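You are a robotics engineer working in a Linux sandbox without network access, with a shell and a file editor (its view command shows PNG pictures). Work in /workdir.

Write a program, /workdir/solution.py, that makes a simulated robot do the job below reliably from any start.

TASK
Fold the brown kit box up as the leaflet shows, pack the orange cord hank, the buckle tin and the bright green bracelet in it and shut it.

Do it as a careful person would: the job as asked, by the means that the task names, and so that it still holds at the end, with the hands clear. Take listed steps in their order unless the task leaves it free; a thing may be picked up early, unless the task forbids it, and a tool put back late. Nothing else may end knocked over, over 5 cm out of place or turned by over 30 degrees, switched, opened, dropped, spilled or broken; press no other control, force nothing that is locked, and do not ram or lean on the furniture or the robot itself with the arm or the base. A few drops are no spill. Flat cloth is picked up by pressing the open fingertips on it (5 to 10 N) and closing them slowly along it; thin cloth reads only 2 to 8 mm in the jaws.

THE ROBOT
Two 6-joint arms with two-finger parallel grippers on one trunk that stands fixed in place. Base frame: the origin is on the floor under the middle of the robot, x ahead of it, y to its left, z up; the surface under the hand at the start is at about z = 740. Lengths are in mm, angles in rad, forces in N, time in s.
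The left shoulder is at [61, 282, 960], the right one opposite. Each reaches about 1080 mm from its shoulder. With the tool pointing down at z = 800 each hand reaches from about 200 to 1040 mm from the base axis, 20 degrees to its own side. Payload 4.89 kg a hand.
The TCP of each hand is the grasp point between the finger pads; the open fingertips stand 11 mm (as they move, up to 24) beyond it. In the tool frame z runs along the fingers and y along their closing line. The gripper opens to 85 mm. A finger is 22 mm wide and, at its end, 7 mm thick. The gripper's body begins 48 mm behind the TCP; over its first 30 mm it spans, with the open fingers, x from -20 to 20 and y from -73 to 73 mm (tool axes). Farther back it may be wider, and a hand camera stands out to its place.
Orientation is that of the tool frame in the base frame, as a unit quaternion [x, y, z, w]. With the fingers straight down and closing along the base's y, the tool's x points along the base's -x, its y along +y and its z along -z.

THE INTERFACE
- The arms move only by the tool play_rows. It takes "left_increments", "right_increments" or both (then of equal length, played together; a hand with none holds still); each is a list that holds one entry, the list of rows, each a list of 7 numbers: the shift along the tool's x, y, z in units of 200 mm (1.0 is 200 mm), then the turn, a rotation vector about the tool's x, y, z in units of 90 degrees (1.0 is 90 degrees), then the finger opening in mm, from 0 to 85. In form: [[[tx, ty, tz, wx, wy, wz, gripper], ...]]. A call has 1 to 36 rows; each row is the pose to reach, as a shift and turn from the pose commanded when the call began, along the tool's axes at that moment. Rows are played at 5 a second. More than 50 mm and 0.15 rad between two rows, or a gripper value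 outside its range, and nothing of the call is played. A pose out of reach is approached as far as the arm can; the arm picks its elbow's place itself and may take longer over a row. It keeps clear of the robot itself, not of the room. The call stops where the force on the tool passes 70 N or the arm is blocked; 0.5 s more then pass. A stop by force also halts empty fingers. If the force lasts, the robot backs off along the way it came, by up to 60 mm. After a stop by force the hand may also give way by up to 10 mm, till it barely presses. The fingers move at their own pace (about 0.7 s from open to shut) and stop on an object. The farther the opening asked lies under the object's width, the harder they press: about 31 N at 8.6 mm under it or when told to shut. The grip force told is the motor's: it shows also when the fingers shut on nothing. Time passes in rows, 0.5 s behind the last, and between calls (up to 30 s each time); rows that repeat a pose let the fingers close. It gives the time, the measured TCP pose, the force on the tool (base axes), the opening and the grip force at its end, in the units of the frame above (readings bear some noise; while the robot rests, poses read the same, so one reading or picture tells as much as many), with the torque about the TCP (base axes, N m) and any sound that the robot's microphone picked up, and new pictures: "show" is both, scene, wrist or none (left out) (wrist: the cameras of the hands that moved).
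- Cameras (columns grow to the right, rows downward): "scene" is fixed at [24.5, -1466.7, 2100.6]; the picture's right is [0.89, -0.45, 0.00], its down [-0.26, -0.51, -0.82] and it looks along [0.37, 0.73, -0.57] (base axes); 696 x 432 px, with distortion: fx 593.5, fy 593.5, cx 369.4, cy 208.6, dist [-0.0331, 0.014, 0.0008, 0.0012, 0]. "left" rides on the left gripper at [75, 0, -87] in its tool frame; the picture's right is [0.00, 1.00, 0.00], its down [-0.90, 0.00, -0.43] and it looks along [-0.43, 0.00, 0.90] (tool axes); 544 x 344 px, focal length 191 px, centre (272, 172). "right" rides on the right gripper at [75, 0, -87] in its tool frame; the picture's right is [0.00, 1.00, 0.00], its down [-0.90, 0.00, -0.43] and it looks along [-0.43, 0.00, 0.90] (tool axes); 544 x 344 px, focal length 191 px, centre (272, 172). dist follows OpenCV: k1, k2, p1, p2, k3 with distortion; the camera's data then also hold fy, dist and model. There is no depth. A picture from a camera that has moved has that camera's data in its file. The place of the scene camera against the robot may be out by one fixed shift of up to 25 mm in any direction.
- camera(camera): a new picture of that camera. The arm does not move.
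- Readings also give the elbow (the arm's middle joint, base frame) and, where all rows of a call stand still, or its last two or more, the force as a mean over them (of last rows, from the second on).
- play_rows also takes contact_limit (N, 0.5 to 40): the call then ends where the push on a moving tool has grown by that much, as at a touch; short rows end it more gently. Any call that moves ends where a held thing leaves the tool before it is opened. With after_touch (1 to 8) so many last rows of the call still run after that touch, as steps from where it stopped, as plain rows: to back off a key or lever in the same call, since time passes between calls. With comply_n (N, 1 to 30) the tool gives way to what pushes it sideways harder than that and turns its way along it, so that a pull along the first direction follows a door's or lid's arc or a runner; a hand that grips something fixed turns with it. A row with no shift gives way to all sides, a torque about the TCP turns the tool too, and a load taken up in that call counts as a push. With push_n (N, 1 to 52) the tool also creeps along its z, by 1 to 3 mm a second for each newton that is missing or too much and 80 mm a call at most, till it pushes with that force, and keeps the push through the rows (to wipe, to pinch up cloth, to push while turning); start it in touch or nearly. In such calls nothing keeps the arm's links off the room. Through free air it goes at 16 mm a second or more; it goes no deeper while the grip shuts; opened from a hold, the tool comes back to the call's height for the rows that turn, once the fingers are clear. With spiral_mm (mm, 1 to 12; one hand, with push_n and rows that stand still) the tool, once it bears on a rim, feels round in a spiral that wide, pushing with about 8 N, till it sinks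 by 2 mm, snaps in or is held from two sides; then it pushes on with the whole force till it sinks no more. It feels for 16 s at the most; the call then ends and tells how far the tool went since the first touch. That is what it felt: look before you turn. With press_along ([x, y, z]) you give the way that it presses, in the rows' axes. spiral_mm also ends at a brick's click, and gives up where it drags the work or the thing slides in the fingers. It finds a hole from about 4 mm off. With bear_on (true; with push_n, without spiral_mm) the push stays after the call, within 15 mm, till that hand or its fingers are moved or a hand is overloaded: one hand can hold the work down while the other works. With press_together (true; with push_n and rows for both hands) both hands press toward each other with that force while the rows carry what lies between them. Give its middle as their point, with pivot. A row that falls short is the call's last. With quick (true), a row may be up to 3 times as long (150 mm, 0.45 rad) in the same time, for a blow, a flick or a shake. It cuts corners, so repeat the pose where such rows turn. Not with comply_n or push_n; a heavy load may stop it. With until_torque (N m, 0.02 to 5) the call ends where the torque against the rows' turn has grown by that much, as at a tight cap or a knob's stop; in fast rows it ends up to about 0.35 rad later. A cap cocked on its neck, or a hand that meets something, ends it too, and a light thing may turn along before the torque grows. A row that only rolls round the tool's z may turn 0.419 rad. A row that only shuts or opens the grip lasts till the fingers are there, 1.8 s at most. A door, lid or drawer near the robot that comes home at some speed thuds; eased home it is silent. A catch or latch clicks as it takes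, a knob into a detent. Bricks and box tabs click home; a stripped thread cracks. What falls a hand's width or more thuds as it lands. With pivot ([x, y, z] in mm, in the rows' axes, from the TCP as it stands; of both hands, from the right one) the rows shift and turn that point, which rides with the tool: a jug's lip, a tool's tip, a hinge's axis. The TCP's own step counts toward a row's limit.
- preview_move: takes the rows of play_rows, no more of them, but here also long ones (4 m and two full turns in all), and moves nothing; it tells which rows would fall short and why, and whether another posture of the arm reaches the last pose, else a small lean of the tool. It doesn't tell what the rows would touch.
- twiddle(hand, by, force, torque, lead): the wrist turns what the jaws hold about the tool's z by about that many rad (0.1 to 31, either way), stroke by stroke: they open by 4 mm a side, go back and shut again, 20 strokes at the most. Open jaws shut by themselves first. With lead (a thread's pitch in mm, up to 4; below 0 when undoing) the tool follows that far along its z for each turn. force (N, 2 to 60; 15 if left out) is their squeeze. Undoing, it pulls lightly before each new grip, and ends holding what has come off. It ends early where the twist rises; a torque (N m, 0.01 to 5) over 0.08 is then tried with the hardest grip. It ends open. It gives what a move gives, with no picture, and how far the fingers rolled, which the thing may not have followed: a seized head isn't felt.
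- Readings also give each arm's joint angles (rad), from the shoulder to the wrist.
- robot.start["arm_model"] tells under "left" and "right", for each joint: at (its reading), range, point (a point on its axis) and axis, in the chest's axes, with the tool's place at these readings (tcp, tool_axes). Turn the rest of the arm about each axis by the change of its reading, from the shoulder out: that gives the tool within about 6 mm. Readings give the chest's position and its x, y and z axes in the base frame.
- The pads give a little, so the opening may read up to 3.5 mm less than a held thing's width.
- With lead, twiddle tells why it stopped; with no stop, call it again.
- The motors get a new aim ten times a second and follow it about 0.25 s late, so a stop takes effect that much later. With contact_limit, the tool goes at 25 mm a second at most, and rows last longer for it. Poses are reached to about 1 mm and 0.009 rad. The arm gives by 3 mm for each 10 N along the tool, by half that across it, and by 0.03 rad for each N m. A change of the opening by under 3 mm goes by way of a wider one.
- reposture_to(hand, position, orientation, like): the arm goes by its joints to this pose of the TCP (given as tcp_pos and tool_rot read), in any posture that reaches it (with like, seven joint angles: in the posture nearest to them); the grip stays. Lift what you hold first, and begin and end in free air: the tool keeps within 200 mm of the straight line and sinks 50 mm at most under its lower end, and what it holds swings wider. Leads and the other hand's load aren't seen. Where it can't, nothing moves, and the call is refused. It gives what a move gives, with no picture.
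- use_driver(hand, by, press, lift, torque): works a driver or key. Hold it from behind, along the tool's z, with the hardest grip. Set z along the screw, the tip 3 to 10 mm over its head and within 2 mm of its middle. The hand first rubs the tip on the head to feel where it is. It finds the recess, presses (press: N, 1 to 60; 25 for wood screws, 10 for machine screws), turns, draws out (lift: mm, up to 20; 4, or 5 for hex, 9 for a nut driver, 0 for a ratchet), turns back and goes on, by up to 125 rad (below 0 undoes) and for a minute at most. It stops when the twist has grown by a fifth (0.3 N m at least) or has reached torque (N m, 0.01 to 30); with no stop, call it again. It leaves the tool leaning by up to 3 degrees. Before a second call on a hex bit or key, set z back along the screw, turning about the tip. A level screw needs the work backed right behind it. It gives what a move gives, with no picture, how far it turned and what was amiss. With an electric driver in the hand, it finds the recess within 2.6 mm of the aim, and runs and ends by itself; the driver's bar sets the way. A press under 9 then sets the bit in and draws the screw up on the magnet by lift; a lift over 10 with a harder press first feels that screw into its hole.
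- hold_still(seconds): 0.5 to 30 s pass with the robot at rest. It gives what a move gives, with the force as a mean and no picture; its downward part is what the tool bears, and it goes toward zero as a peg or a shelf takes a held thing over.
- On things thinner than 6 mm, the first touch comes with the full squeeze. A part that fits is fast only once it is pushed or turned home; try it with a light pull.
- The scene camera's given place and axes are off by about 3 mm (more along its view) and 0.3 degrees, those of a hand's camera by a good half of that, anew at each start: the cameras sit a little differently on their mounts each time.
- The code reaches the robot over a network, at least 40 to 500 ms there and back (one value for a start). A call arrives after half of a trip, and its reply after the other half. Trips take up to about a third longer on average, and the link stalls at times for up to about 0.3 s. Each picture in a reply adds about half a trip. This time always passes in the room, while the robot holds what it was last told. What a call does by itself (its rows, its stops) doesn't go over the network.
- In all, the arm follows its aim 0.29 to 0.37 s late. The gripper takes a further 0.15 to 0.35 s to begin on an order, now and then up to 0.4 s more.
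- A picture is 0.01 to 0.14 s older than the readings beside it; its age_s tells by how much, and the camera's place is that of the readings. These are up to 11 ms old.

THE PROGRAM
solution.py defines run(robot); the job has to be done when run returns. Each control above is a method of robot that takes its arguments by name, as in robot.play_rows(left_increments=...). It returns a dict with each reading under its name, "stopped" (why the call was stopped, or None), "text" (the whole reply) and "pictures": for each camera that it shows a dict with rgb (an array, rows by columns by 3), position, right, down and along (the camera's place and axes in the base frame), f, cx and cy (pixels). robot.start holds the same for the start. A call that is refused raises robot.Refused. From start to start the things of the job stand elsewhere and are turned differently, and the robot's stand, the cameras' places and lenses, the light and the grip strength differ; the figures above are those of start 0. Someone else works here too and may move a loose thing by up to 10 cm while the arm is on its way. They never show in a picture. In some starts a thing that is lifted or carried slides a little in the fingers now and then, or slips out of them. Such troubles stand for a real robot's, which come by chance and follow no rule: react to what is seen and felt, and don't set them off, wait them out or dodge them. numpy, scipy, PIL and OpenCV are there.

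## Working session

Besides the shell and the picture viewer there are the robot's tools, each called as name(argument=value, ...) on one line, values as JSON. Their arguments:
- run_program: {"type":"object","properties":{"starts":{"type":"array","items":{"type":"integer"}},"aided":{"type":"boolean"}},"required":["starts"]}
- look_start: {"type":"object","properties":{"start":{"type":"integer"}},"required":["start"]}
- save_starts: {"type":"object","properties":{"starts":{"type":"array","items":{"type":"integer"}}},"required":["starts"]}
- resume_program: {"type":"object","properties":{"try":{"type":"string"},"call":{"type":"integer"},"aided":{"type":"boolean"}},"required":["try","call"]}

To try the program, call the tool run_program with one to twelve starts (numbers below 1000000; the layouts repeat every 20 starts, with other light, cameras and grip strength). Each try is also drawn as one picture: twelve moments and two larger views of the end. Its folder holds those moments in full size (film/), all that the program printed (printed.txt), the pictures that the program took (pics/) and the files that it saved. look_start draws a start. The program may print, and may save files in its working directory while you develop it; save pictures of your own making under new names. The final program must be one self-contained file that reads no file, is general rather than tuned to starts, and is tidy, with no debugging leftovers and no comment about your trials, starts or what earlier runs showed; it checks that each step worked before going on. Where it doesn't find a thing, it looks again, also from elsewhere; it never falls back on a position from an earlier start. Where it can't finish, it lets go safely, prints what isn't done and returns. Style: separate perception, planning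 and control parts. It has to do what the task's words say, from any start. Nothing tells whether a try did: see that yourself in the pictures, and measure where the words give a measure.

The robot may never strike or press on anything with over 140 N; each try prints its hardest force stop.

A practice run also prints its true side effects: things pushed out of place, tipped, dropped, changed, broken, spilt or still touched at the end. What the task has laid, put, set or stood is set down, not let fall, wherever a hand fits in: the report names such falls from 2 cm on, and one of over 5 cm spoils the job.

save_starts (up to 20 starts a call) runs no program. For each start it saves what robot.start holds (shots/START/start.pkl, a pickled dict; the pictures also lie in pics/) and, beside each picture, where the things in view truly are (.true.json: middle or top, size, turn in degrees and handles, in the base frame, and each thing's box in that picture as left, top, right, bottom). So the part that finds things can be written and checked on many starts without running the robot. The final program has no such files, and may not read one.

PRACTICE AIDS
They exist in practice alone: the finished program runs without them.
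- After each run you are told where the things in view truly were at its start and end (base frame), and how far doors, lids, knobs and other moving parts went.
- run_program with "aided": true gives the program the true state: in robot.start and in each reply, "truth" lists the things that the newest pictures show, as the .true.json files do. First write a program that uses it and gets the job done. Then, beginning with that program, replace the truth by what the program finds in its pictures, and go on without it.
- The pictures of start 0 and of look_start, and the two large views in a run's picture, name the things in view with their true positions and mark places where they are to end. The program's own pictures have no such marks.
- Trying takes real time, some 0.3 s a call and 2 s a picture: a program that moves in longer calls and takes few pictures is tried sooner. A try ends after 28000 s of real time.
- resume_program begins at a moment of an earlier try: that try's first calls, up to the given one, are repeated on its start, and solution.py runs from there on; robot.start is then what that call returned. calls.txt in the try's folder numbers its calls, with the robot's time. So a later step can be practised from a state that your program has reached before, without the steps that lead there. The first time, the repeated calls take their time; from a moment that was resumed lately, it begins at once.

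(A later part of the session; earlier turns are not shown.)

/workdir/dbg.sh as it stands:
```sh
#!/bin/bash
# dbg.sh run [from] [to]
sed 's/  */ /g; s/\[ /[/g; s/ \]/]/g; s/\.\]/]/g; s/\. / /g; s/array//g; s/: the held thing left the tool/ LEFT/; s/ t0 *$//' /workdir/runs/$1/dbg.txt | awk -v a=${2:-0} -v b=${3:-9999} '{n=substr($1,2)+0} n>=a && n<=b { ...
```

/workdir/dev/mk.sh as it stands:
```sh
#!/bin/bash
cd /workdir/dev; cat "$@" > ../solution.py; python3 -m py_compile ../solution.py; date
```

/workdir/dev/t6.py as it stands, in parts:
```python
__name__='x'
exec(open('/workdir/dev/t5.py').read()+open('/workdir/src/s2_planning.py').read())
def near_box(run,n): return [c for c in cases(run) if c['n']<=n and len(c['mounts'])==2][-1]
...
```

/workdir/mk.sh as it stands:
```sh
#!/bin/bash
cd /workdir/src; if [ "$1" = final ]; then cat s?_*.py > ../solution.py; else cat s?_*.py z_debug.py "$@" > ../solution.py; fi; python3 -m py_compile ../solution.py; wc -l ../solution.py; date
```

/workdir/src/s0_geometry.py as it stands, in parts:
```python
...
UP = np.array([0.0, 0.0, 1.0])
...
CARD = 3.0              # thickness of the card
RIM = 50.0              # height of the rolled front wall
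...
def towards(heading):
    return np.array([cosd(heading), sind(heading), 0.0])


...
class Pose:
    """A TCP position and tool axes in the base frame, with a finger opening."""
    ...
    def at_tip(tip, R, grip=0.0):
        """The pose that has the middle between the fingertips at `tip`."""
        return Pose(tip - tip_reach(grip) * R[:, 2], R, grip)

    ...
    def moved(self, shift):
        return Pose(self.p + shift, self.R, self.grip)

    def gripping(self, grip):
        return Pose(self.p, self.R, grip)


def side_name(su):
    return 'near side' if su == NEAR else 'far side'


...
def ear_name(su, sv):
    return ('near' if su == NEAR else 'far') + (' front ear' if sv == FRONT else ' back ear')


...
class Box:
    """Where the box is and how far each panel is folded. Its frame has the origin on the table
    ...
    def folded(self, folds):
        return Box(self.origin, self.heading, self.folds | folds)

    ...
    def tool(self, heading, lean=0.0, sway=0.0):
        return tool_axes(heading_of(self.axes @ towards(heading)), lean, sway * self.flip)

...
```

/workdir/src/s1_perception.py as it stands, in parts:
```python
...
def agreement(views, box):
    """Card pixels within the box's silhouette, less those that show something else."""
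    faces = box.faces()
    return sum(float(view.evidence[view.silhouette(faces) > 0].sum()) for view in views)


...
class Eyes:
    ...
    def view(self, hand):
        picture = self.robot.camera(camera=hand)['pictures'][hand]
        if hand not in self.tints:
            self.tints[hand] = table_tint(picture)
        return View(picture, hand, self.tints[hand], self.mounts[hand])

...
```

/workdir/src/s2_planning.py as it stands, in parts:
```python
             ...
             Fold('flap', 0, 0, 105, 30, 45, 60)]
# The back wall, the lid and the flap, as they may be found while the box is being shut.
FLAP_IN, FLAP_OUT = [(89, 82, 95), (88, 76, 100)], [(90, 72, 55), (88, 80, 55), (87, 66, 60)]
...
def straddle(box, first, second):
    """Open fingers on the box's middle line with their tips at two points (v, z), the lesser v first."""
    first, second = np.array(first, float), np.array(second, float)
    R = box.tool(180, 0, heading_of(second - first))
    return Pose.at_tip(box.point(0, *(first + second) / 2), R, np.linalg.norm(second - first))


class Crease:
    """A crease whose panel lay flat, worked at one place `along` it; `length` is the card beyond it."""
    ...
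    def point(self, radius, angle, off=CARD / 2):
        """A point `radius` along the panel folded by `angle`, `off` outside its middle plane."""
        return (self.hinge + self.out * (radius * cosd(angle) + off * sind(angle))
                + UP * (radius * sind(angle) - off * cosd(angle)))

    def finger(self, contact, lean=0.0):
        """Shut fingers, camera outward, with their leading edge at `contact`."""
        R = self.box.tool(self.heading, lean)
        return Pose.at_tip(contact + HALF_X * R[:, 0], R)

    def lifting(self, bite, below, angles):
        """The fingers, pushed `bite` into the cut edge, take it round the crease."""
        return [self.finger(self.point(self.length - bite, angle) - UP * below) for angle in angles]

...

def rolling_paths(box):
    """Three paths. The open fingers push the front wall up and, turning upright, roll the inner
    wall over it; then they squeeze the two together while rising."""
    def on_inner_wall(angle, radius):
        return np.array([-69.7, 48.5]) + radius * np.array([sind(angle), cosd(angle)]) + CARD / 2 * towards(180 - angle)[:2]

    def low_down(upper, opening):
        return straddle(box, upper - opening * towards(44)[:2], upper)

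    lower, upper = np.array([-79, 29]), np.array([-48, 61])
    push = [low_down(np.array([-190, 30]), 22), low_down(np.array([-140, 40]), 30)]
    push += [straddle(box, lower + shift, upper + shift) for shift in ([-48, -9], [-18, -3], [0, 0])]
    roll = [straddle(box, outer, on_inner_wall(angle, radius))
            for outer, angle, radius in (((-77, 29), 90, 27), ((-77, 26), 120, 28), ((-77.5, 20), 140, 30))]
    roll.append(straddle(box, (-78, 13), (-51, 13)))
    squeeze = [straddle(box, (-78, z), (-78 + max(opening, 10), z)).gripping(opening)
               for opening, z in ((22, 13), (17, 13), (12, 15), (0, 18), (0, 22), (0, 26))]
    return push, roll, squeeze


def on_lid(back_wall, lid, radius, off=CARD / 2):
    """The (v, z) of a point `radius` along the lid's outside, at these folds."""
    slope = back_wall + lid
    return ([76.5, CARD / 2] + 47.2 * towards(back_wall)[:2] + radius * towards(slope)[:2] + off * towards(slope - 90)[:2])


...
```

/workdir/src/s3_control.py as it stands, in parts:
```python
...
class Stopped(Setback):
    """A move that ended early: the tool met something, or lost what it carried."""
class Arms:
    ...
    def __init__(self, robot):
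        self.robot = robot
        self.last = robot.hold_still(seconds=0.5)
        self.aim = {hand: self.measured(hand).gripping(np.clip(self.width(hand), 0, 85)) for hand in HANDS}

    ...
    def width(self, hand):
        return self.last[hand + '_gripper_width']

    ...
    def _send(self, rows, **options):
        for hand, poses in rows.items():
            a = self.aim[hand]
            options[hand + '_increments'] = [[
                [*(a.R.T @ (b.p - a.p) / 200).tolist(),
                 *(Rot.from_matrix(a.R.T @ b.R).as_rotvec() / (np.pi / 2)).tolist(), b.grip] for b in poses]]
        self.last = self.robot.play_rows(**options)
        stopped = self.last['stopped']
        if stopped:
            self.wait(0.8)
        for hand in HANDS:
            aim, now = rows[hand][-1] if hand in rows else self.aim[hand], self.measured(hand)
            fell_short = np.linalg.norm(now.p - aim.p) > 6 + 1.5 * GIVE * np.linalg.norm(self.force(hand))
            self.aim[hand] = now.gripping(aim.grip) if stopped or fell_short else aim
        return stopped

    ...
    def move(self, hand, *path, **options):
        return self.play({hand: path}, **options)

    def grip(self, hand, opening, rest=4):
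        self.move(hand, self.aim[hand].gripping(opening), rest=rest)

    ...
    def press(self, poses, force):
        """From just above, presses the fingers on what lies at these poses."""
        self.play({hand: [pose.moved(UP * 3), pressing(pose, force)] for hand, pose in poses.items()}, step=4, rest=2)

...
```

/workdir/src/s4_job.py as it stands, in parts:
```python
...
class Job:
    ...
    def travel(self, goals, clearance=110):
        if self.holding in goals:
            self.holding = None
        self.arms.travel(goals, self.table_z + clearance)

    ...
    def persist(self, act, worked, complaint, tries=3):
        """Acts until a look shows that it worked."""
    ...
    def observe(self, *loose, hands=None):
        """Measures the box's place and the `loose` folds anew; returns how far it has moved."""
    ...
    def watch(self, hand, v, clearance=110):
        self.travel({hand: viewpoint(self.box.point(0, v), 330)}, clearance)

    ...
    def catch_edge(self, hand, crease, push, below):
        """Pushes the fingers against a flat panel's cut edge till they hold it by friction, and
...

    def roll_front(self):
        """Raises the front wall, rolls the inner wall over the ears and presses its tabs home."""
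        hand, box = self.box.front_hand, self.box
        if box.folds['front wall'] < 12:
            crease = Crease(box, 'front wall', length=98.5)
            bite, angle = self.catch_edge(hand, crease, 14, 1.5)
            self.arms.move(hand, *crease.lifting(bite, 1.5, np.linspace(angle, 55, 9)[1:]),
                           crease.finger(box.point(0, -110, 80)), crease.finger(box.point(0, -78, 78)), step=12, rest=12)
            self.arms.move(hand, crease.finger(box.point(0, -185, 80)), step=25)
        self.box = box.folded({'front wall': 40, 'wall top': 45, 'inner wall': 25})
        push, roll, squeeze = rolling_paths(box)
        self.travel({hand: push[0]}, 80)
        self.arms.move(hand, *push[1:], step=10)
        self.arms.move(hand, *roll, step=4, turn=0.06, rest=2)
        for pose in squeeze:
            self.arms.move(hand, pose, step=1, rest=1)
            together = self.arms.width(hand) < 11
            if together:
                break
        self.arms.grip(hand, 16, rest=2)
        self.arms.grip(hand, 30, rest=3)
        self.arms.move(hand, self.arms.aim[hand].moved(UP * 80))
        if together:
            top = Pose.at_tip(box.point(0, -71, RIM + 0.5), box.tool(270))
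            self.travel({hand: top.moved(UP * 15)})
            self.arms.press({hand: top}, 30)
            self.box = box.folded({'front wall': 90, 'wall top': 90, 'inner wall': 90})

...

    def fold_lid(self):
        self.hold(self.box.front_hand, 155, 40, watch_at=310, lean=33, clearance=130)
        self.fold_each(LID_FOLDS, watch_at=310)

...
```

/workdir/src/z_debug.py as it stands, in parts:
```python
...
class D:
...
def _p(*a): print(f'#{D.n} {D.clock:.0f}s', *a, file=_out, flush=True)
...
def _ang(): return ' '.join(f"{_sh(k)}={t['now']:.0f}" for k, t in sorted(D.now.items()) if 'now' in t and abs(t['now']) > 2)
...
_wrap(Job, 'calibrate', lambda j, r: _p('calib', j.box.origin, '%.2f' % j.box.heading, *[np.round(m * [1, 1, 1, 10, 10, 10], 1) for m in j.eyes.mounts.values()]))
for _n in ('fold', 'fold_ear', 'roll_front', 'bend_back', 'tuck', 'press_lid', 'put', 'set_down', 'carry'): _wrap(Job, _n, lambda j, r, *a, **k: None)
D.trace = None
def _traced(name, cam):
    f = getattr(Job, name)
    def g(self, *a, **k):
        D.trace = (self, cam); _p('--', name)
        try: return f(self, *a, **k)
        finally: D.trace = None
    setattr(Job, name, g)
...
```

View /workdir/tmp/m.png

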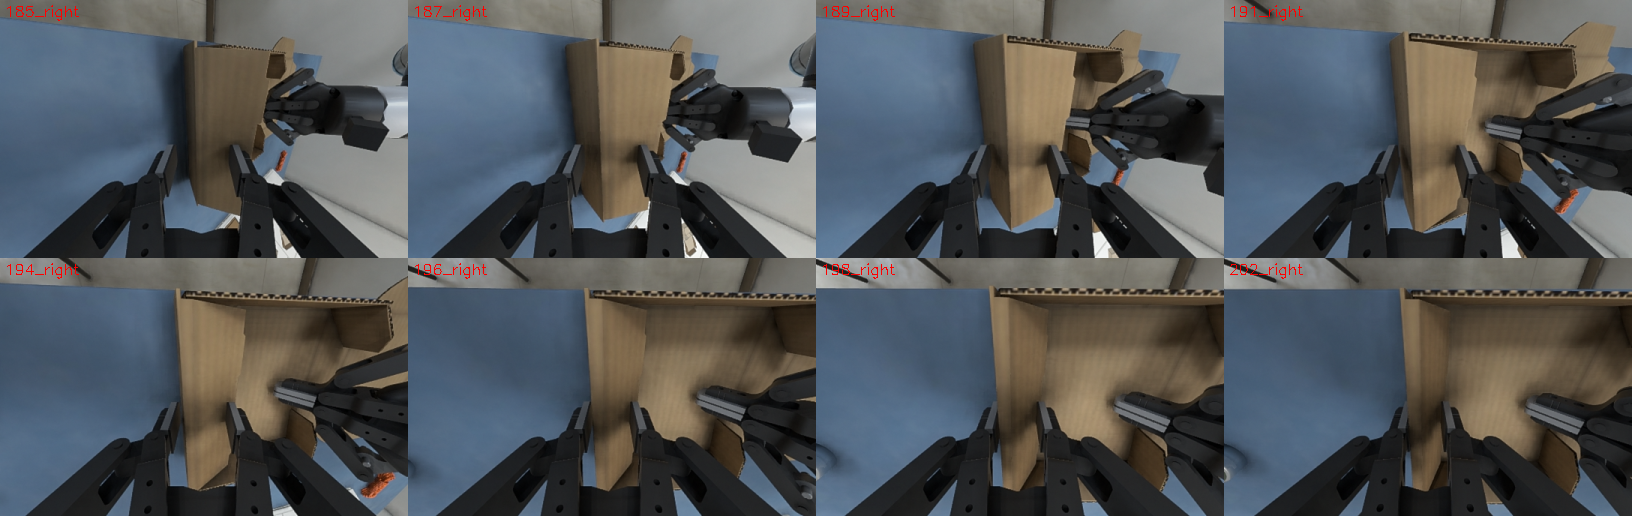

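```bash
cd /workdir && python3 - <<'EOF'
import re
p='src/s2_planning.py'; s=open(p).read()
a=s.index('def rolling_paths(box):'); b=s.index('def on_lid(')
s=s[:a]+'''def front_states(box, *states):
    return [box.folded(dict(zip(('front wall', 'wall top', 'inner wall'), state))) for state in states]


def rolling_paths(box):
    """Three paths. The upper of the open fingers lands far out on the inner wall and keeps to that
    spot, as it would curl if it had to slide: it draws the front wall up, then rolls the inner wall
    in while the lower finger keeps the wall upright. Last they squeeze the two together, rising."""
    def on_inner_wall(angle):
        return np.array([-69.7, 48.5]) + 36 * towards(90 - angle)[:2] + CARD / 2 * towards(180 - angle)[:2]

    draw = [straddle(box, upper - 47 * towards(44)[:2], upper) for upper in ((-185, 48), (-139, 53), (-113, 69), (-84, 74.5))]
    draw.append(straddle(box, (-88, 33), (-56, 67.5)))
    roll = [straddle(box, (-79.5, 26), (-38.5, 55)),
            *(straddle(box, (-78.5, z), on_inner_wall(angle)) for z, angle in ((23, 105), (22, 122), (19, 140))),
            straddle(box, (-78, 15), (-48, 15))]
    squeeze = [straddle(box, (-78, z), (-78 + max(opening, 10), z)).gripping(opening)
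               for opening, z in ((24, 14), (18, 15), (12, 17), (0, 20), (0, 23), (0, 26))]
    return draw, roll, squeeze


'''+s[b:]
s=s.replace('''# The back wall, the lid and the flap, as they may''','''# The front wall, its top and the inner wall, as they may be found after rolling them.
FRONT_LOCKED, FRONT_LOOSE = (90, 90, 90), [(50, 50, 40), (26, 32, 1), (0, 0, 0)]
# The back wall, the lid and the flap, as they may''')
open(p,'w').write(s)

p='src/s3_control.py'; s=open(p).read()
s=s.replace('''        self.robot = robot
        self.last = robot.hold_still''','''        self.robot, self.clicks = robot, 0
        self.last = robot.hold_still''')
s=s.replace('''        stopped = self.last['stopped']
''','''        self.clicks += self.last['text'].count('click')
        stopped = self.last['stopped']
''')
open(p,'w').write(s)

p='src/s4_job.py'; s=open(p).read()
a=s.index('    def roll_front(self):'); b=s.index('    def fold_lid(self):')
s=s[:a]+'''    def lift_front(self):
        """Takes the front panels off the table by their cut edge and bends their creases."""
        hand, box = self.box.front_hand, self.box
        crease = Crease(box, 'front wall', length=98.5)
        bite, angle = self.catch_edge(hand, crease, 14, 1.5)
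        self.arms.move(hand, *crease.lifting(bite, 1.5, np.linspace(angle, 55, 9)[1:]),
                       crease.finger(box.point(0, -110, 80)), crease.finger(box.point(0, -78, 78)), step=12, rest=12)
        self.arms.move(hand, crease.finger(box.point(0, -185, 80)), step=25)

    def roll_front(self):
        """Raises the front wall and rolls the inner wall over the ears till the two lie together."""
        hand = self.box.front_hand
        draw, roll, squeeze = rolling_paths(self.box)
        self.travel({hand: draw[0]}, 80)
        self.arms.move(hand, *draw[1:], step=10)
        if self.arms.move(hand, *roll, step=4, turn=0.06, rest=2, touch=14) or self.arms.width(hand) > roll[-1].grip + 6:
            raise Stopped('the inner wall is jammed between the fingers')
        for pose in squeeze:
            self.arms.move(hand, pose, step=1, rest=1)
            if self.arms.width(hand) < 11:
                self.arms.grip(hand, 16, rest=2)
                self.arms.grip(hand, 30, rest=3)
                return self.arms.move(hand, self.arms.aim[hand].moved(UP * 80))
        raise Stopped('the inner wall does not come up to the front wall')

    def seat_tabs(self):
        """Presses on the rolled wall, in its middle and if need be over each tab, till both click home."""
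        hand = self.box.front_hand
        for u in (0, -47, 47):
            top = Pose.at_tip(self.box.point(u, -71, RIM + 0.5), self.box.tool(270))
            self.travel({hand: top.moved(UP * 15)}, 70 if u else 110)
            self.arms.press({hand: top}, 30)
            if self.arms.clicks >= 2:
                return

    def fold_front(self):
        hand = self.box.front_hand

        def lock(_):
            self.arms.clicks = 0
            if self.box.folds['front wall'] == 0:
                self.lift_front()
            self.roll_front()
            self.seat_tabs()

        def locked():
            self.watch(hand, -150)
            views = [self.eyes.view(hand)]
            self.box = max(front_states(self.box, FRONT_LOCKED, *FRONT_LOOSE), key=lambda box: agreement(views, box))
            return self.box.folds['inner wall'] == 90

        self.watch(hand, -150)
        self.observe()
        self.persist(lock, locked, 'the front wall does not lock', tries=4)
        self.observe()

'''+s[b:]
open(p,'w').write(s)

p='src/z_debug.py'; s=open(p).read()
s=s.replace("('fold', 'fold_ear', 'roll_front',","('fold', 'fold_ear', 'lift_front', 'roll_front',")
open(p,'w').write(s)

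open('src/x_roll.py','w').write('''
OFF = 2.5
_traced('roll_front', None); _traced('seat_tabs', None)
def _run(robot):
    j = Job(robot); robot.camera(camera='left'); robot.camera(camera='right'); t = D.T['box']; j.table_z = 739.7
    f = {side_name(s): 90 for s in (-1, 1)} | {ear_name(s, e): 92 for s in (-1, 1) for e in (-1, 1)}
    b = Box([*t['centre'][:2], 739.7], t['yaw'] + 90, f); j.box = b; j.holding = b.back_hand
    j.arms.aim[b.back_hand] = j.arms.aim[b.back_hand].moved(-UP * 20)
    j.lift_front(); j.box = Box(b.point(0, OFF), b.heading, f | {'front wall': 26})
    j.observe = lambda *a, **k: 0
    full = globals()['rolling_paths']; n = [0]
    def cut(box):
        n[0] += 1; d, r, s = full(box); _p('state', box.folds['front wall'], _ang()); return d, r, (s[:1] if n[0] == 1 else s)
    globals()['rolling_paths'] = cut
    j.fold_front()
''')
EOF
./mk.sh x_roll.py
```

```text
1687 ../solution.py
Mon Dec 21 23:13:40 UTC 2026
```

resume_program(try="038_start18", call=136, aided=true)

```text
start 18: the program ran to its end; ended at 463 s after 49 calls; force stops 0; side effects: kit box is still touched; picture: runs/042_start18/film.png
truly, at the start (base frame, mm): brown kit box middle [819.0, 33.0, 741.0], turned 9.0 degrees; orange cord hank middle [995.0, 408.0, 750.0], turned 167.0 degrees; brown kit box inside top [819.0, 35.0, 743.0], turned 9.0 degrees; buckle tin middle [715.0, -321.0, 749.0], turned 101.0 degrees; bright green bracelet middle [1020.0, -161.0, 749.0], turned 126.0 degrees; brown kit box left front ear middle [726.0, -84.0, 741.0], turned to -0.0 degrees (shut 90.0, open 0.0); brown kit box left lid wing middle [691.0, 215.0, 741.0], turned to 0.0 degrees (shut 90.0, open 0.0); brown kit box inner wall middle [842.0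, -119.0, 741.0], turned to 0.0 degrees (shut 90.0, open 0.0); brown kit box wall top middle [838.0, -92.0, 741.0], turned to -0.0 degrees (shut 90.0, open 0.0); brown kit box left back ear middle [696.0, 116.0, 741.0], turned to 0.0 degrees (shut 90.0, open 0.0); brown kit box left side middle [710.0, 17.0, 741.0], turned to 0.0 degrees (shut 90.0, open 0.0); brown kit box front wall middle [834.0, -66.0, 741.0], turned to -0.0 degrees (shut 90.0, open 0.0); brown kit box lid flap middle [777.0, 316.0, 741.0], turned to 0.0 degrees (shut 90.0, open 0.0); brown kit box lid middle [790.0, 226.0, 741.0], turned to 0.0 degrees (shut 90.0, open 0.0); brown kit box back wall middle [804.0, 132.0, 741.0], turned to -0.0 degrees (shut 90.0, open 0.0); brown kit box right front ear middle [943.0, -52.0, 741.0], turned to -0.0 degrees (shut 90.0, open 0.0)
truly, at the end (base frame, mm): brown kit box middle [684.0, 0.0, 741.0], turned 0.0 degrees; orange cord hank middle [995.0, 408.0, 750.0], turned 167.0 degrees; brown kit box inside top [684.0, 1.0, 743.0], turned 0.0 degrees; buckle tin middle [758.0, -319.0, 749.0], turned 100.0 degrees; bright green bracelet middle [1020.0, -161.0, 749.0], turned 126.0 degrees; brown kit box back wall middle [685.0, 100.0, 741.0], turned to 0.2 degrees (shut 90.0, open 0.0); brown kit box right back ear middle [744.0, 69.0, 764.0], turned to 97.4 degrees (shut 90.0, open 0.0); brown kit box left back ear middle [617.0, 92.0, 765.0], turned to 45.3 degrees (shut 90.0, open 0.0); brown kit box left side middle [598.0, 0.0, 765.0], turned to 90.7 degrees (shut 90.0, open 0.0); brown kit box right side middle [770.0, -1.0, 765.0], turned to 91.3 degrees (shut 90.0, open 0.0); brown kit box left front ear middle [627.0, -74.0, 765.0], turned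 to 89.3 degrees (shut 90.0, open 0.0); brown kit box right front ear middle [741.0, -74.0, 764.0], turned to 89.5 degrees (shut 90.0, open 0.0); brown kit box front wall middle [684.0, -92.0, 760.0], turned to 52.2 degrees (shut 90.0, open 0.0); brown kit box inner wall middle [684.0, -88.0, 802.0], turned to 23.0 degrees (shut 90.0, open 0.0); brown kit box wall top middle [684.0, -105.0, 782.0], turned to 57.5 degrees (shut 90.0, open 0.0); brown kit box lid middle [685.0, 195.0, 742.0], turned to -0.1 degrees (shut 90.0, open 0.0)
truly, parts that move: brown kit box left front ear turns from 90 (shut) to 0 (open) degrees: -0 at the start, -0 to 95.9 on the way, 89.3 at the end; brown kit box left lid wing turns from 90 (shut) to 0 (open) degrees: 0 at the start, 0 to 0.2 on the way, 0.2 at the end; brown kit box inner wall turns from 90 (shut) to 0 (open) degrees: 0 at the start, 0 to 43.6 on the way, 23 at the end; brown kit box wall top turns from 90 (shut) to 0 (open) degrees: -0 at the start, -0 to 98.8 on the way, 57.5 at the end; brown kit box left back ear turns from 90 (shut) to 0 (open) degrees: 0 at the start, 0 to 45.4 on the way, 45.3 at the end; brown kit box left side turns from 90 (shut) to 0 (open) degrees: 0 at the start, 0 to 91.6 on the way, 90.7 at the end; brown kit box front wall turns from 90 (shut) to 0 (open) degrees: -0 at the start, -0 to 90.8 on the way, 52.2 at the end; brown kit box lid flap turns from 90 (shut) to 0 (open) degrees: 0 at the start, 0 to 0 on the way, 0 at the end
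Traceback (most recent call last):
  File "solution.py", line 1670, in run
    try: _run(_Robot(robot))
         ~~~~^^^^^^^^^^^^^^^
  File "solution.py", line 1687, in _run
    j.fold_front()
    ~~~~~~~~~~~~^^
  File "solution.py", line 1439, in fold_front
    self.persist(lock, locked, 'the front wall does not lock', tries=4)
    ~~~~~~~~~~~~^^^^^^^^^^^^^^^^^^^^^^^^^^^^^^^^^^^^^^^^^^^^^^^^^^^^^^^
  File "solution.py", line 1064, in persist
    raise Setback(complaint)
<run_path>.Setback: the front wall does not lock
```

```bash
cd /workdir && ./dbg.sh 042_start18 | sed 's/B\[[^]]*\] f\[[^]]*\] w[0-9.]* //'; cat runs/042_start18/printed.txt
```

```text
#9  -- roll_front
#9  state 26 fw=41 lbe=45 lfe=93 ls=90 rbe=98 rfe=95 rs=91 wt=13
#10  F*[-200 32.4] f[0.3 -0.2] w47.1
#11  F*[-72.7 53.2] f[-3 4.2] w48.5
#14  F*[-61 31.1] f[-1.6 2.6] w34.2
#14  !! roll_front the inner wall is jammed between the fingers
#19  -- roll_front
#19  state 50 fw=52 iw=10 lbe=45 lfe=93 ls=91 rbe=97 rfe=94 rs=92 wt=54
#20  F*[-201.2 32.9] f[-0 -0.2] w47.3
#21  F*[-71.5 52.5] f[-0.9 -0.2] w47.3
#24  F*[-63.9 28.3] f[1.3 3.4] w33.9
#24  !! roll_front the inner wall is jammed between the fingers
#29  -- roll_front
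#29  state 50 fw=52 iw=16 lbe=45 lfe=89 ls=91 rbe=97 rfe=90 rs=92 wt=56
#30  F*[-201.3 33.8] f[-0 -0.8] w47.2
#31  F*[-73.8 55] f[-1.4 0.7] w47.7
#34  F*[-61.8 30.3] f[-0.7 0.3] w33.2
#34  !! roll_front the inner wall is jammed between the fingers
#38  -- roll_front
#38  state 50 fw=52 iw=16 lbe=45 lfe=92 ls=91 rbe=97 rfe=93 rs=91 wt=56
#39  F*[-202.2 32.1] f[-0.5 0] w47.3
#40  F*[-73.2 51.6] f[-0.3 0.9] w47.3
#41  >> row 19 (right hand) LEFT
#45  F*[-63.7 20.3] f[1.1 -0.8] w30.4
#45  !! roll_front the inner wall is jammed between the fingers
#49  end fw=52 iw=23 lbe=45 lfe=89 ls=91 rbe=97 rfe=90 rs=91 wt=58 cpu 1
Traceback (most recent call last):
  File "solution.py", line 1670, in run
    try: _run(_Robot(robot))
         ~~~~^^^^^^^^^^^^^^^
  File "solution.py", line 1687, in _run
    j.fold_front()
    ~~~~~~~~~~~~^^
  File "solution.py", line 1439, in fold_front
    self.persist(lock, locked, 'the front wall does not lock', tries=4)
    ~~~~~~~~~~~~^^^^^^^^^^^^^^^^^^^^^^^^^^^^^^^^^^^^^^^^^^^^^^^^^^^^^^^
  File "solution.py", line 1064, in persist
    raise Setback(complaint)
<run_path>.Setback: the front wall does not lock
```

```bash
cd /workdir; tail -n +137 runs/042_start18/calls.txt | tr '\n' ';'; echo; ./dbg.sh 042_start18 | head -8; ls runs/042_start18/pics/*.png | tr '\n' ' '
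```

```text
137 345.3 s hold_still;138 345.8 s camera;139 346.4 s camera;140 350.9 s play_rows;141 354.6 s play_rows;142 357.4 s play_rows;143 363.4 s play_rows;144 365.6 s play_rows;145 369.4 s play_rows;146 372.2 s play_rows;147 376.3 s play_rows;148 380.0 s play_rows;149 381.7 s hold_still;150 383.1 s play_rows;151 385.9 s play_rows;152 388.2 s play_rows;153 390.4 s play_rows;154 391.7 s play_rows;155 392.1 s camera;156 395.3 s play_rows;157 399.3 s play_rows;158 403.3 s play_rows;159 405.1 s hold_still;160 406.6 s play_rows;161 408.8 s play_rows;162 411.0 s play_rows;163 413.2 s play_rows;164 414.5 s play_rows;165 414.9 s camera;166 418.0 s play_rows;167 422.1 s play_rows;168 425.7 s play_rows;169 427.5 s hold_still;170 428.9 s play_rows;171 431.5 s play_rows;172 433.7 s play_rows;173 436.0 s play_rows;174 436.4 s camera;175 439.6 s play_rows;176 443.6 s play_rows;177 448.2 s play_rows;178 449.9 s hold_still;179 451.6 s play_rows;180 453.3 s hold_still;181 454.7 s play_rows;182 457.2 s play_rows;183 459.5 s play_rows;184 461.7 s play_rows;185 462.2 s camera;
#9  -- roll_front
#9  state 26 fw=41 lbe=45 lfe=93 ls=90 rbe=98 rfe=95 rs=91 wt=13
#10  B[27.6 8.9] f[4.2 48] w0.0 F*[-200 32.4] f[0.3 -0.2] w47.1
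#11  B[27.6 8.9] f[3.9 48.4] w0.0 F*[-72.7 53.2] f[-3 4.2] w48.5
#14  B[29.1 8.9] f[10.3 45.9] w0.0 F*[-61 31.1] f[-1.6 2.6] w34.2
#14  !! roll_front the inner wall is jammed between the fingers
#19  -- roll_front
#19  state 50 fw=52 iw=10 lbe=45 lfe=93 ls=91 rbe=97 rfe=94 rs=92 wt=54
runs/042_start18/pics/173_right.png runs/042_start18/pics/175_left.png runs/042_start18/pics/176_right.png runs/042_start18/pics/194_right.png runs/042_start18/pics/205_right.png runs/042_start18/pics/215_right.png runs/042_start18/pics/227_right.png 
```

View /workdir/runs/042_start18/film.png

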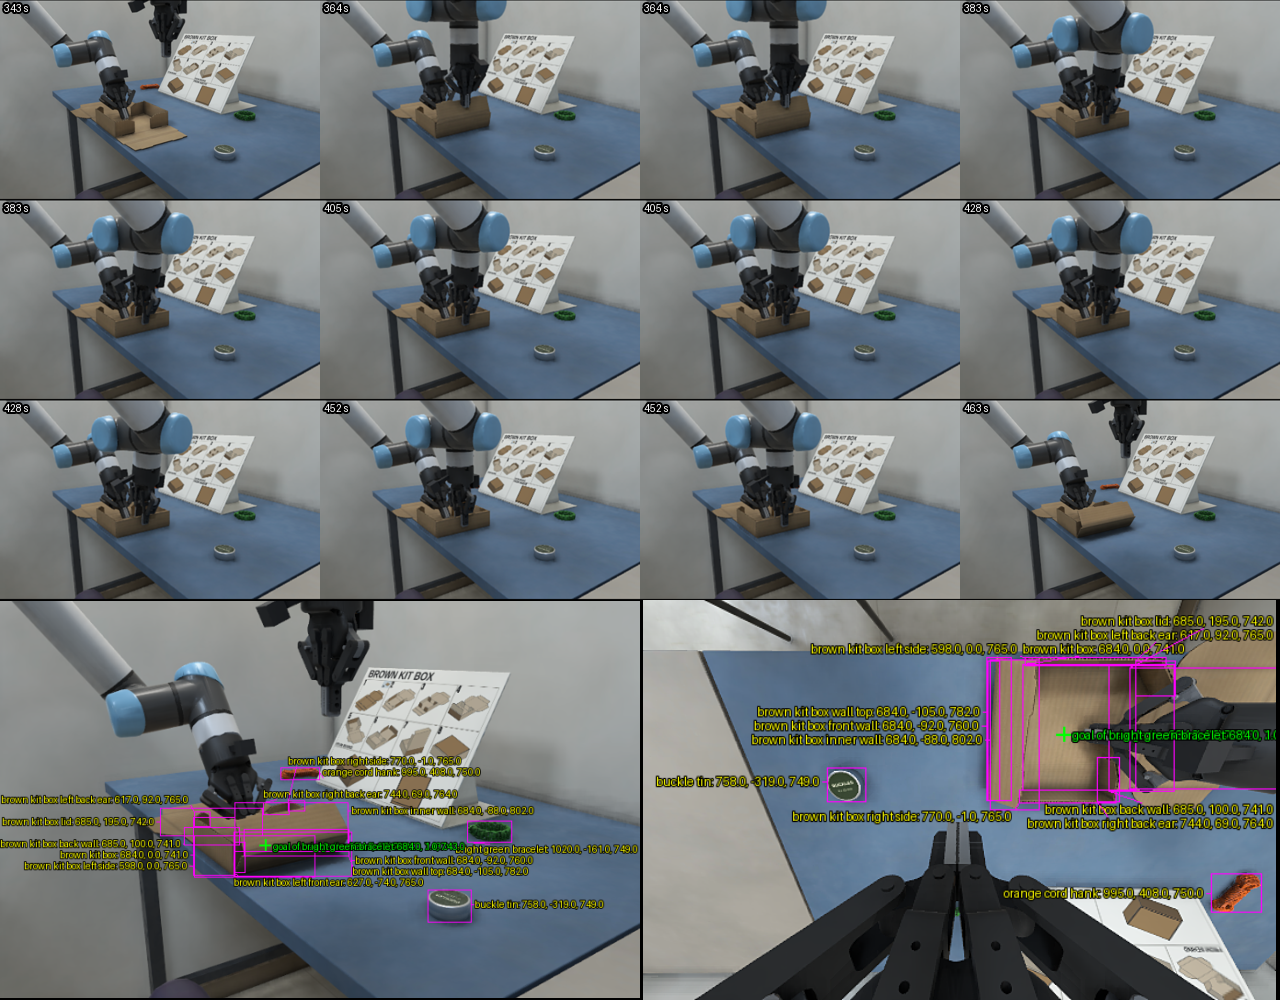

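```bash
cd /workdir && python3 - <<'EOF'
p='src/s4_job.py'; s=open(p).read()
s=s.replace('''        if self.arms.move(hand, *roll, step=4, turn=0.06, rest=2, touch=14) or self.arms.width(hand) > roll[-1].grip + 6:
''','''        self.arms.move(hand, *roll, step=4, turn=0.06, rest=2)
        if self.arms.width(hand) > roll[-1].grip + 5:
''')
open(p,'w').write(s)
EOF
./mk.sh x_roll.py
```

```text
1688 ../solution.py
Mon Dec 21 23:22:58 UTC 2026
```

resume_program(try="038_start18", call=136, aided=true)

```text
start 18: the program ran to its end; ended at 436 s after 33 calls; force stops 0; side effects: kit box is still touched; picture: runs/043_start18/film.png
truly, at the start (base frame, mm): brown kit box middle [819.0, 33.0, 741.0], turned 9.0 degrees; orange cord hank middle [995.0, 408.0, 750.0], turned 167.0 degrees; brown kit box inside top [819.0, 35.0, 743.0], turned 9.0 degrees; buckle tin middle [715.0, -321.0, 749.0], turned 101.0 degrees; bright green bracelet middle [1020.0, -161.0, 749.0], turned 126.0 degrees; brown kit box left front ear middle [726.0, -84.0, 741.0], turned to -0.0 degrees (shut 90.0, open 0.0); brown kit box left lid wing middle [691.0, 215.0, 741.0], turned to 0.0 degrees (shut 90.0, open 0.0); brown kit box inner wall middle [842.0, -119.0, 741.0], turned to 0.0 degrees (shut 90.0, open 0.0); brown kit box wall top middle [838.0, -92.0, 741.0], turned to -0.0 degrees (shut 90.0, open 0.0); brown kit box left back ear middle [696.0, 116.0, 741.0], turned to 0.0 degrees (shut 90.0, open 0.0); brown kit box left side middle [710.0, 17.0, 741.0], turned to 0.0 degrees (shut 90.0, open 0.0); brown kit box front wall middle [834.0, -66.0, 741.0], turned to -0.0 degrees (shut 90.0, open 0.0); brown kit box lid flap middle [777.0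, 316.0, 741.0], turned to 0.0 degrees (shut 90.0, open 0.0); brown kit box lid middle [790.0, 226.0, 741.0], turned to 0.0 degrees (shut 90.0, open 0.0); brown kit box back wall middle [804.0, 132.0, 741.0], turned to -0.0 degrees (shut 90.0, open 0.0); brown kit box right front ear middle [943.0, -52.0, 741.0], turned to -0.0 degrees (shut 90.0, open 0.0)
truly, at the end (base frame, mm): brown kit box middle [680.0, -2.0, 741.0], turned 0.0 degrees; orange cord hank middle [995.0, 408.0, 750.0], turned 167.0 degrees; brown kit box inside top [680.0, -1.0, 743.0], turned 0.0 degrees; buckle tin middle [758.0, -319.0, 749.0], turned 100.0 degrees; bright green bracelet middle [1020.0, -161.0, 749.0], turned 126.0 degrees; brown kit box back wall middle [681.0, 98.0, 741.0], turned to 0.3 degrees (shut 90.0, open 0.0); brown kit box right back ear middle [740.0, 67.0, 764.0], turned to 97.4 degrees (shut 90.0, open 0.0); brown kit box left back ear middle [614.0, 90.0, 764.0], turned to 45.3 degrees (shut 90.0, open 0.0); brown kit box left side middle [594.0, -2.0, 765.0], turned to 90.9 degrees (shut 90.0, open 0.0); brown kit box right side middle [766.0, -3.0, 765.0], turned to 91.3 degrees (shut 90.0, open 0.0); brown kit box inner wall middle [680.0, -72.0, 765.0], turned to 88.1 degrees (shut 90.0, open 0.0); brown kit box wall top middle [680.0, -76.0, 788.0], turned to 91.0 degrees (shut 90.0, open 0.0); brown kit box front wall middle [680.0, -79.0, 765.0], turned to 89.4 degrees (shut 90.0, open 0.0); brown kit box left front ear middle [623.0, -75.0, 765.0], turned to 89.6 degrees (shut 90.0, open 0.0); brown kit box right front ear middle [737.0, -76.0, 764.0], turned to 89.6 degrees (shut 90.0, open 0.0); brown kit box lid middle [682.0, 193.0, 742.0], turned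 to -0.3 degrees (shut 90.0, open 0.0)
truly, parts that move: brown kit box left front ear turns from 90 (shut) to 0 (open) degrees: -0 at the start, -0 to 97.9 on the way, 89.6 at the end; brown kit box left lid wing turns from 90 (shut) to 0 (open) degrees: 0 at the start, 0 to 0.2 on the way, 0.2 at the end; brown kit box inner wall turns from 90 (shut) to 0 (open) degrees: 0 at the start, 0 to 109.5 on the way, 88.1 at the end; brown kit box wall top turns from 90 (shut) to 0 (open) degrees: -0 at the start, -0 to 98.2 on the way, 91 at the end; brown kit box left back ear turns from 90 (shut) to 0 (open) degrees: 0 at the start, 0 to 45.4 on the way, 45.3 at the end; brown kit box left side turns from 90 (shut) to 0 (open) degrees: 0 at the start, 0 to 91.6 on the way, 90.9 at the end; brown kit box front wall turns from 90 (shut) to 0 (open) degrees: -0 at the start, -0 to 90.9 on the way, 89.4 at the end; brown kit box lid flap turns from 90 (shut) to 0 (open) degrees: 0 at the start, 0 to 0 on the way, 0 at the end
```

```bash
cd /workdir && ./dbg.sh 043_start18 | sed 's/B\[[^]]*\] f\[[^]]*\] w[0-9.]* //'; cat runs/043_start18/printed.txt
```

```text
#9  -- roll_front
#9  state 26 fw=43 lbe=45 lfe=93 ls=90 rbe=98 rfe=95 rs=91 wt=9
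#10  F*[-199.9 32.3] f[-0.4 0.2] w47.2
#11  F*[-71.8 53.9] f[-3.4 4.2] w48.5
#12  F*[-65.1 20.3] f[-9.5 14.1] w31.3
#13  F*[-67.1 18.3] f[-6.5 8.2] w26.5
#13  !! roll_front the inner wall does not come up to the front wall
#18  -- roll_front
#18  state 50 fw=52 iw=26 lbe=45 lfe=89 ls=91 rbe=97 rfe=90 rs=92 wt=56
#19  F*[-201.2 35.1] f[-0 0.7] w46.9
#20  F*[-202 31.3] f[-0.3 -0.2] w46.9
#21  F*[-73 48.9] f[-2.1 0] w47.8
#22  F*[-64.7 16.6] f[-4.8 6.2] w31.5
#23  F*[-68.2 15.5] f[-4.2 4.9] w25.0
#24  F*[-69.9 15.6] f[-2 2.6] w22.5
#25  F*[-71.6 16] f[3.2 -0.1] w19.3
#26  F*[-75.9 17.3] f[-3.1 -2.1] w9.1
#27  F*[-75.9 17.6] f[0.4 0.4] w16.6
#28  F*[-76.4 18] f[0.1 -0.1] w30.4
#29  F*[-71.9 99.2] f[0.4 0.1] w30.4
#29  -- seat_tabs
#30  F*[-71.1 64.1] f[-0 -0.1] w0.1
#31  >> heard: click, click
#31  F*[-70.6 49.6] f[1 27.4] w0.1
#33  end fw=89 iw=88 lbe=45 lfe=90 ls=91 rbe=97 rfe=90 rs=91 wt=91 cpu 1
```

```bash
cd /workdir && sed -i 's/\*(straddle(box, (-78.5, z), on_inner_wall(angle))/*(straddle(box, (-79, z), on_inner_wall(angle))/; s/straddle(box, (-78, 15), (-48, 15))\]/straddle(box, (-78.5, 15), (-48.5, 15))]/' src/s2_planning.py && cat > src/x_trace.py <<'EOF'

_traced('roll_front', None); _traced('tuck', None); _traced('press_lid', None)
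EOF
./mk.sh x_trace.py
```

```text
1675 ../solution.py
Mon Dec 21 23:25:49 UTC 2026
```

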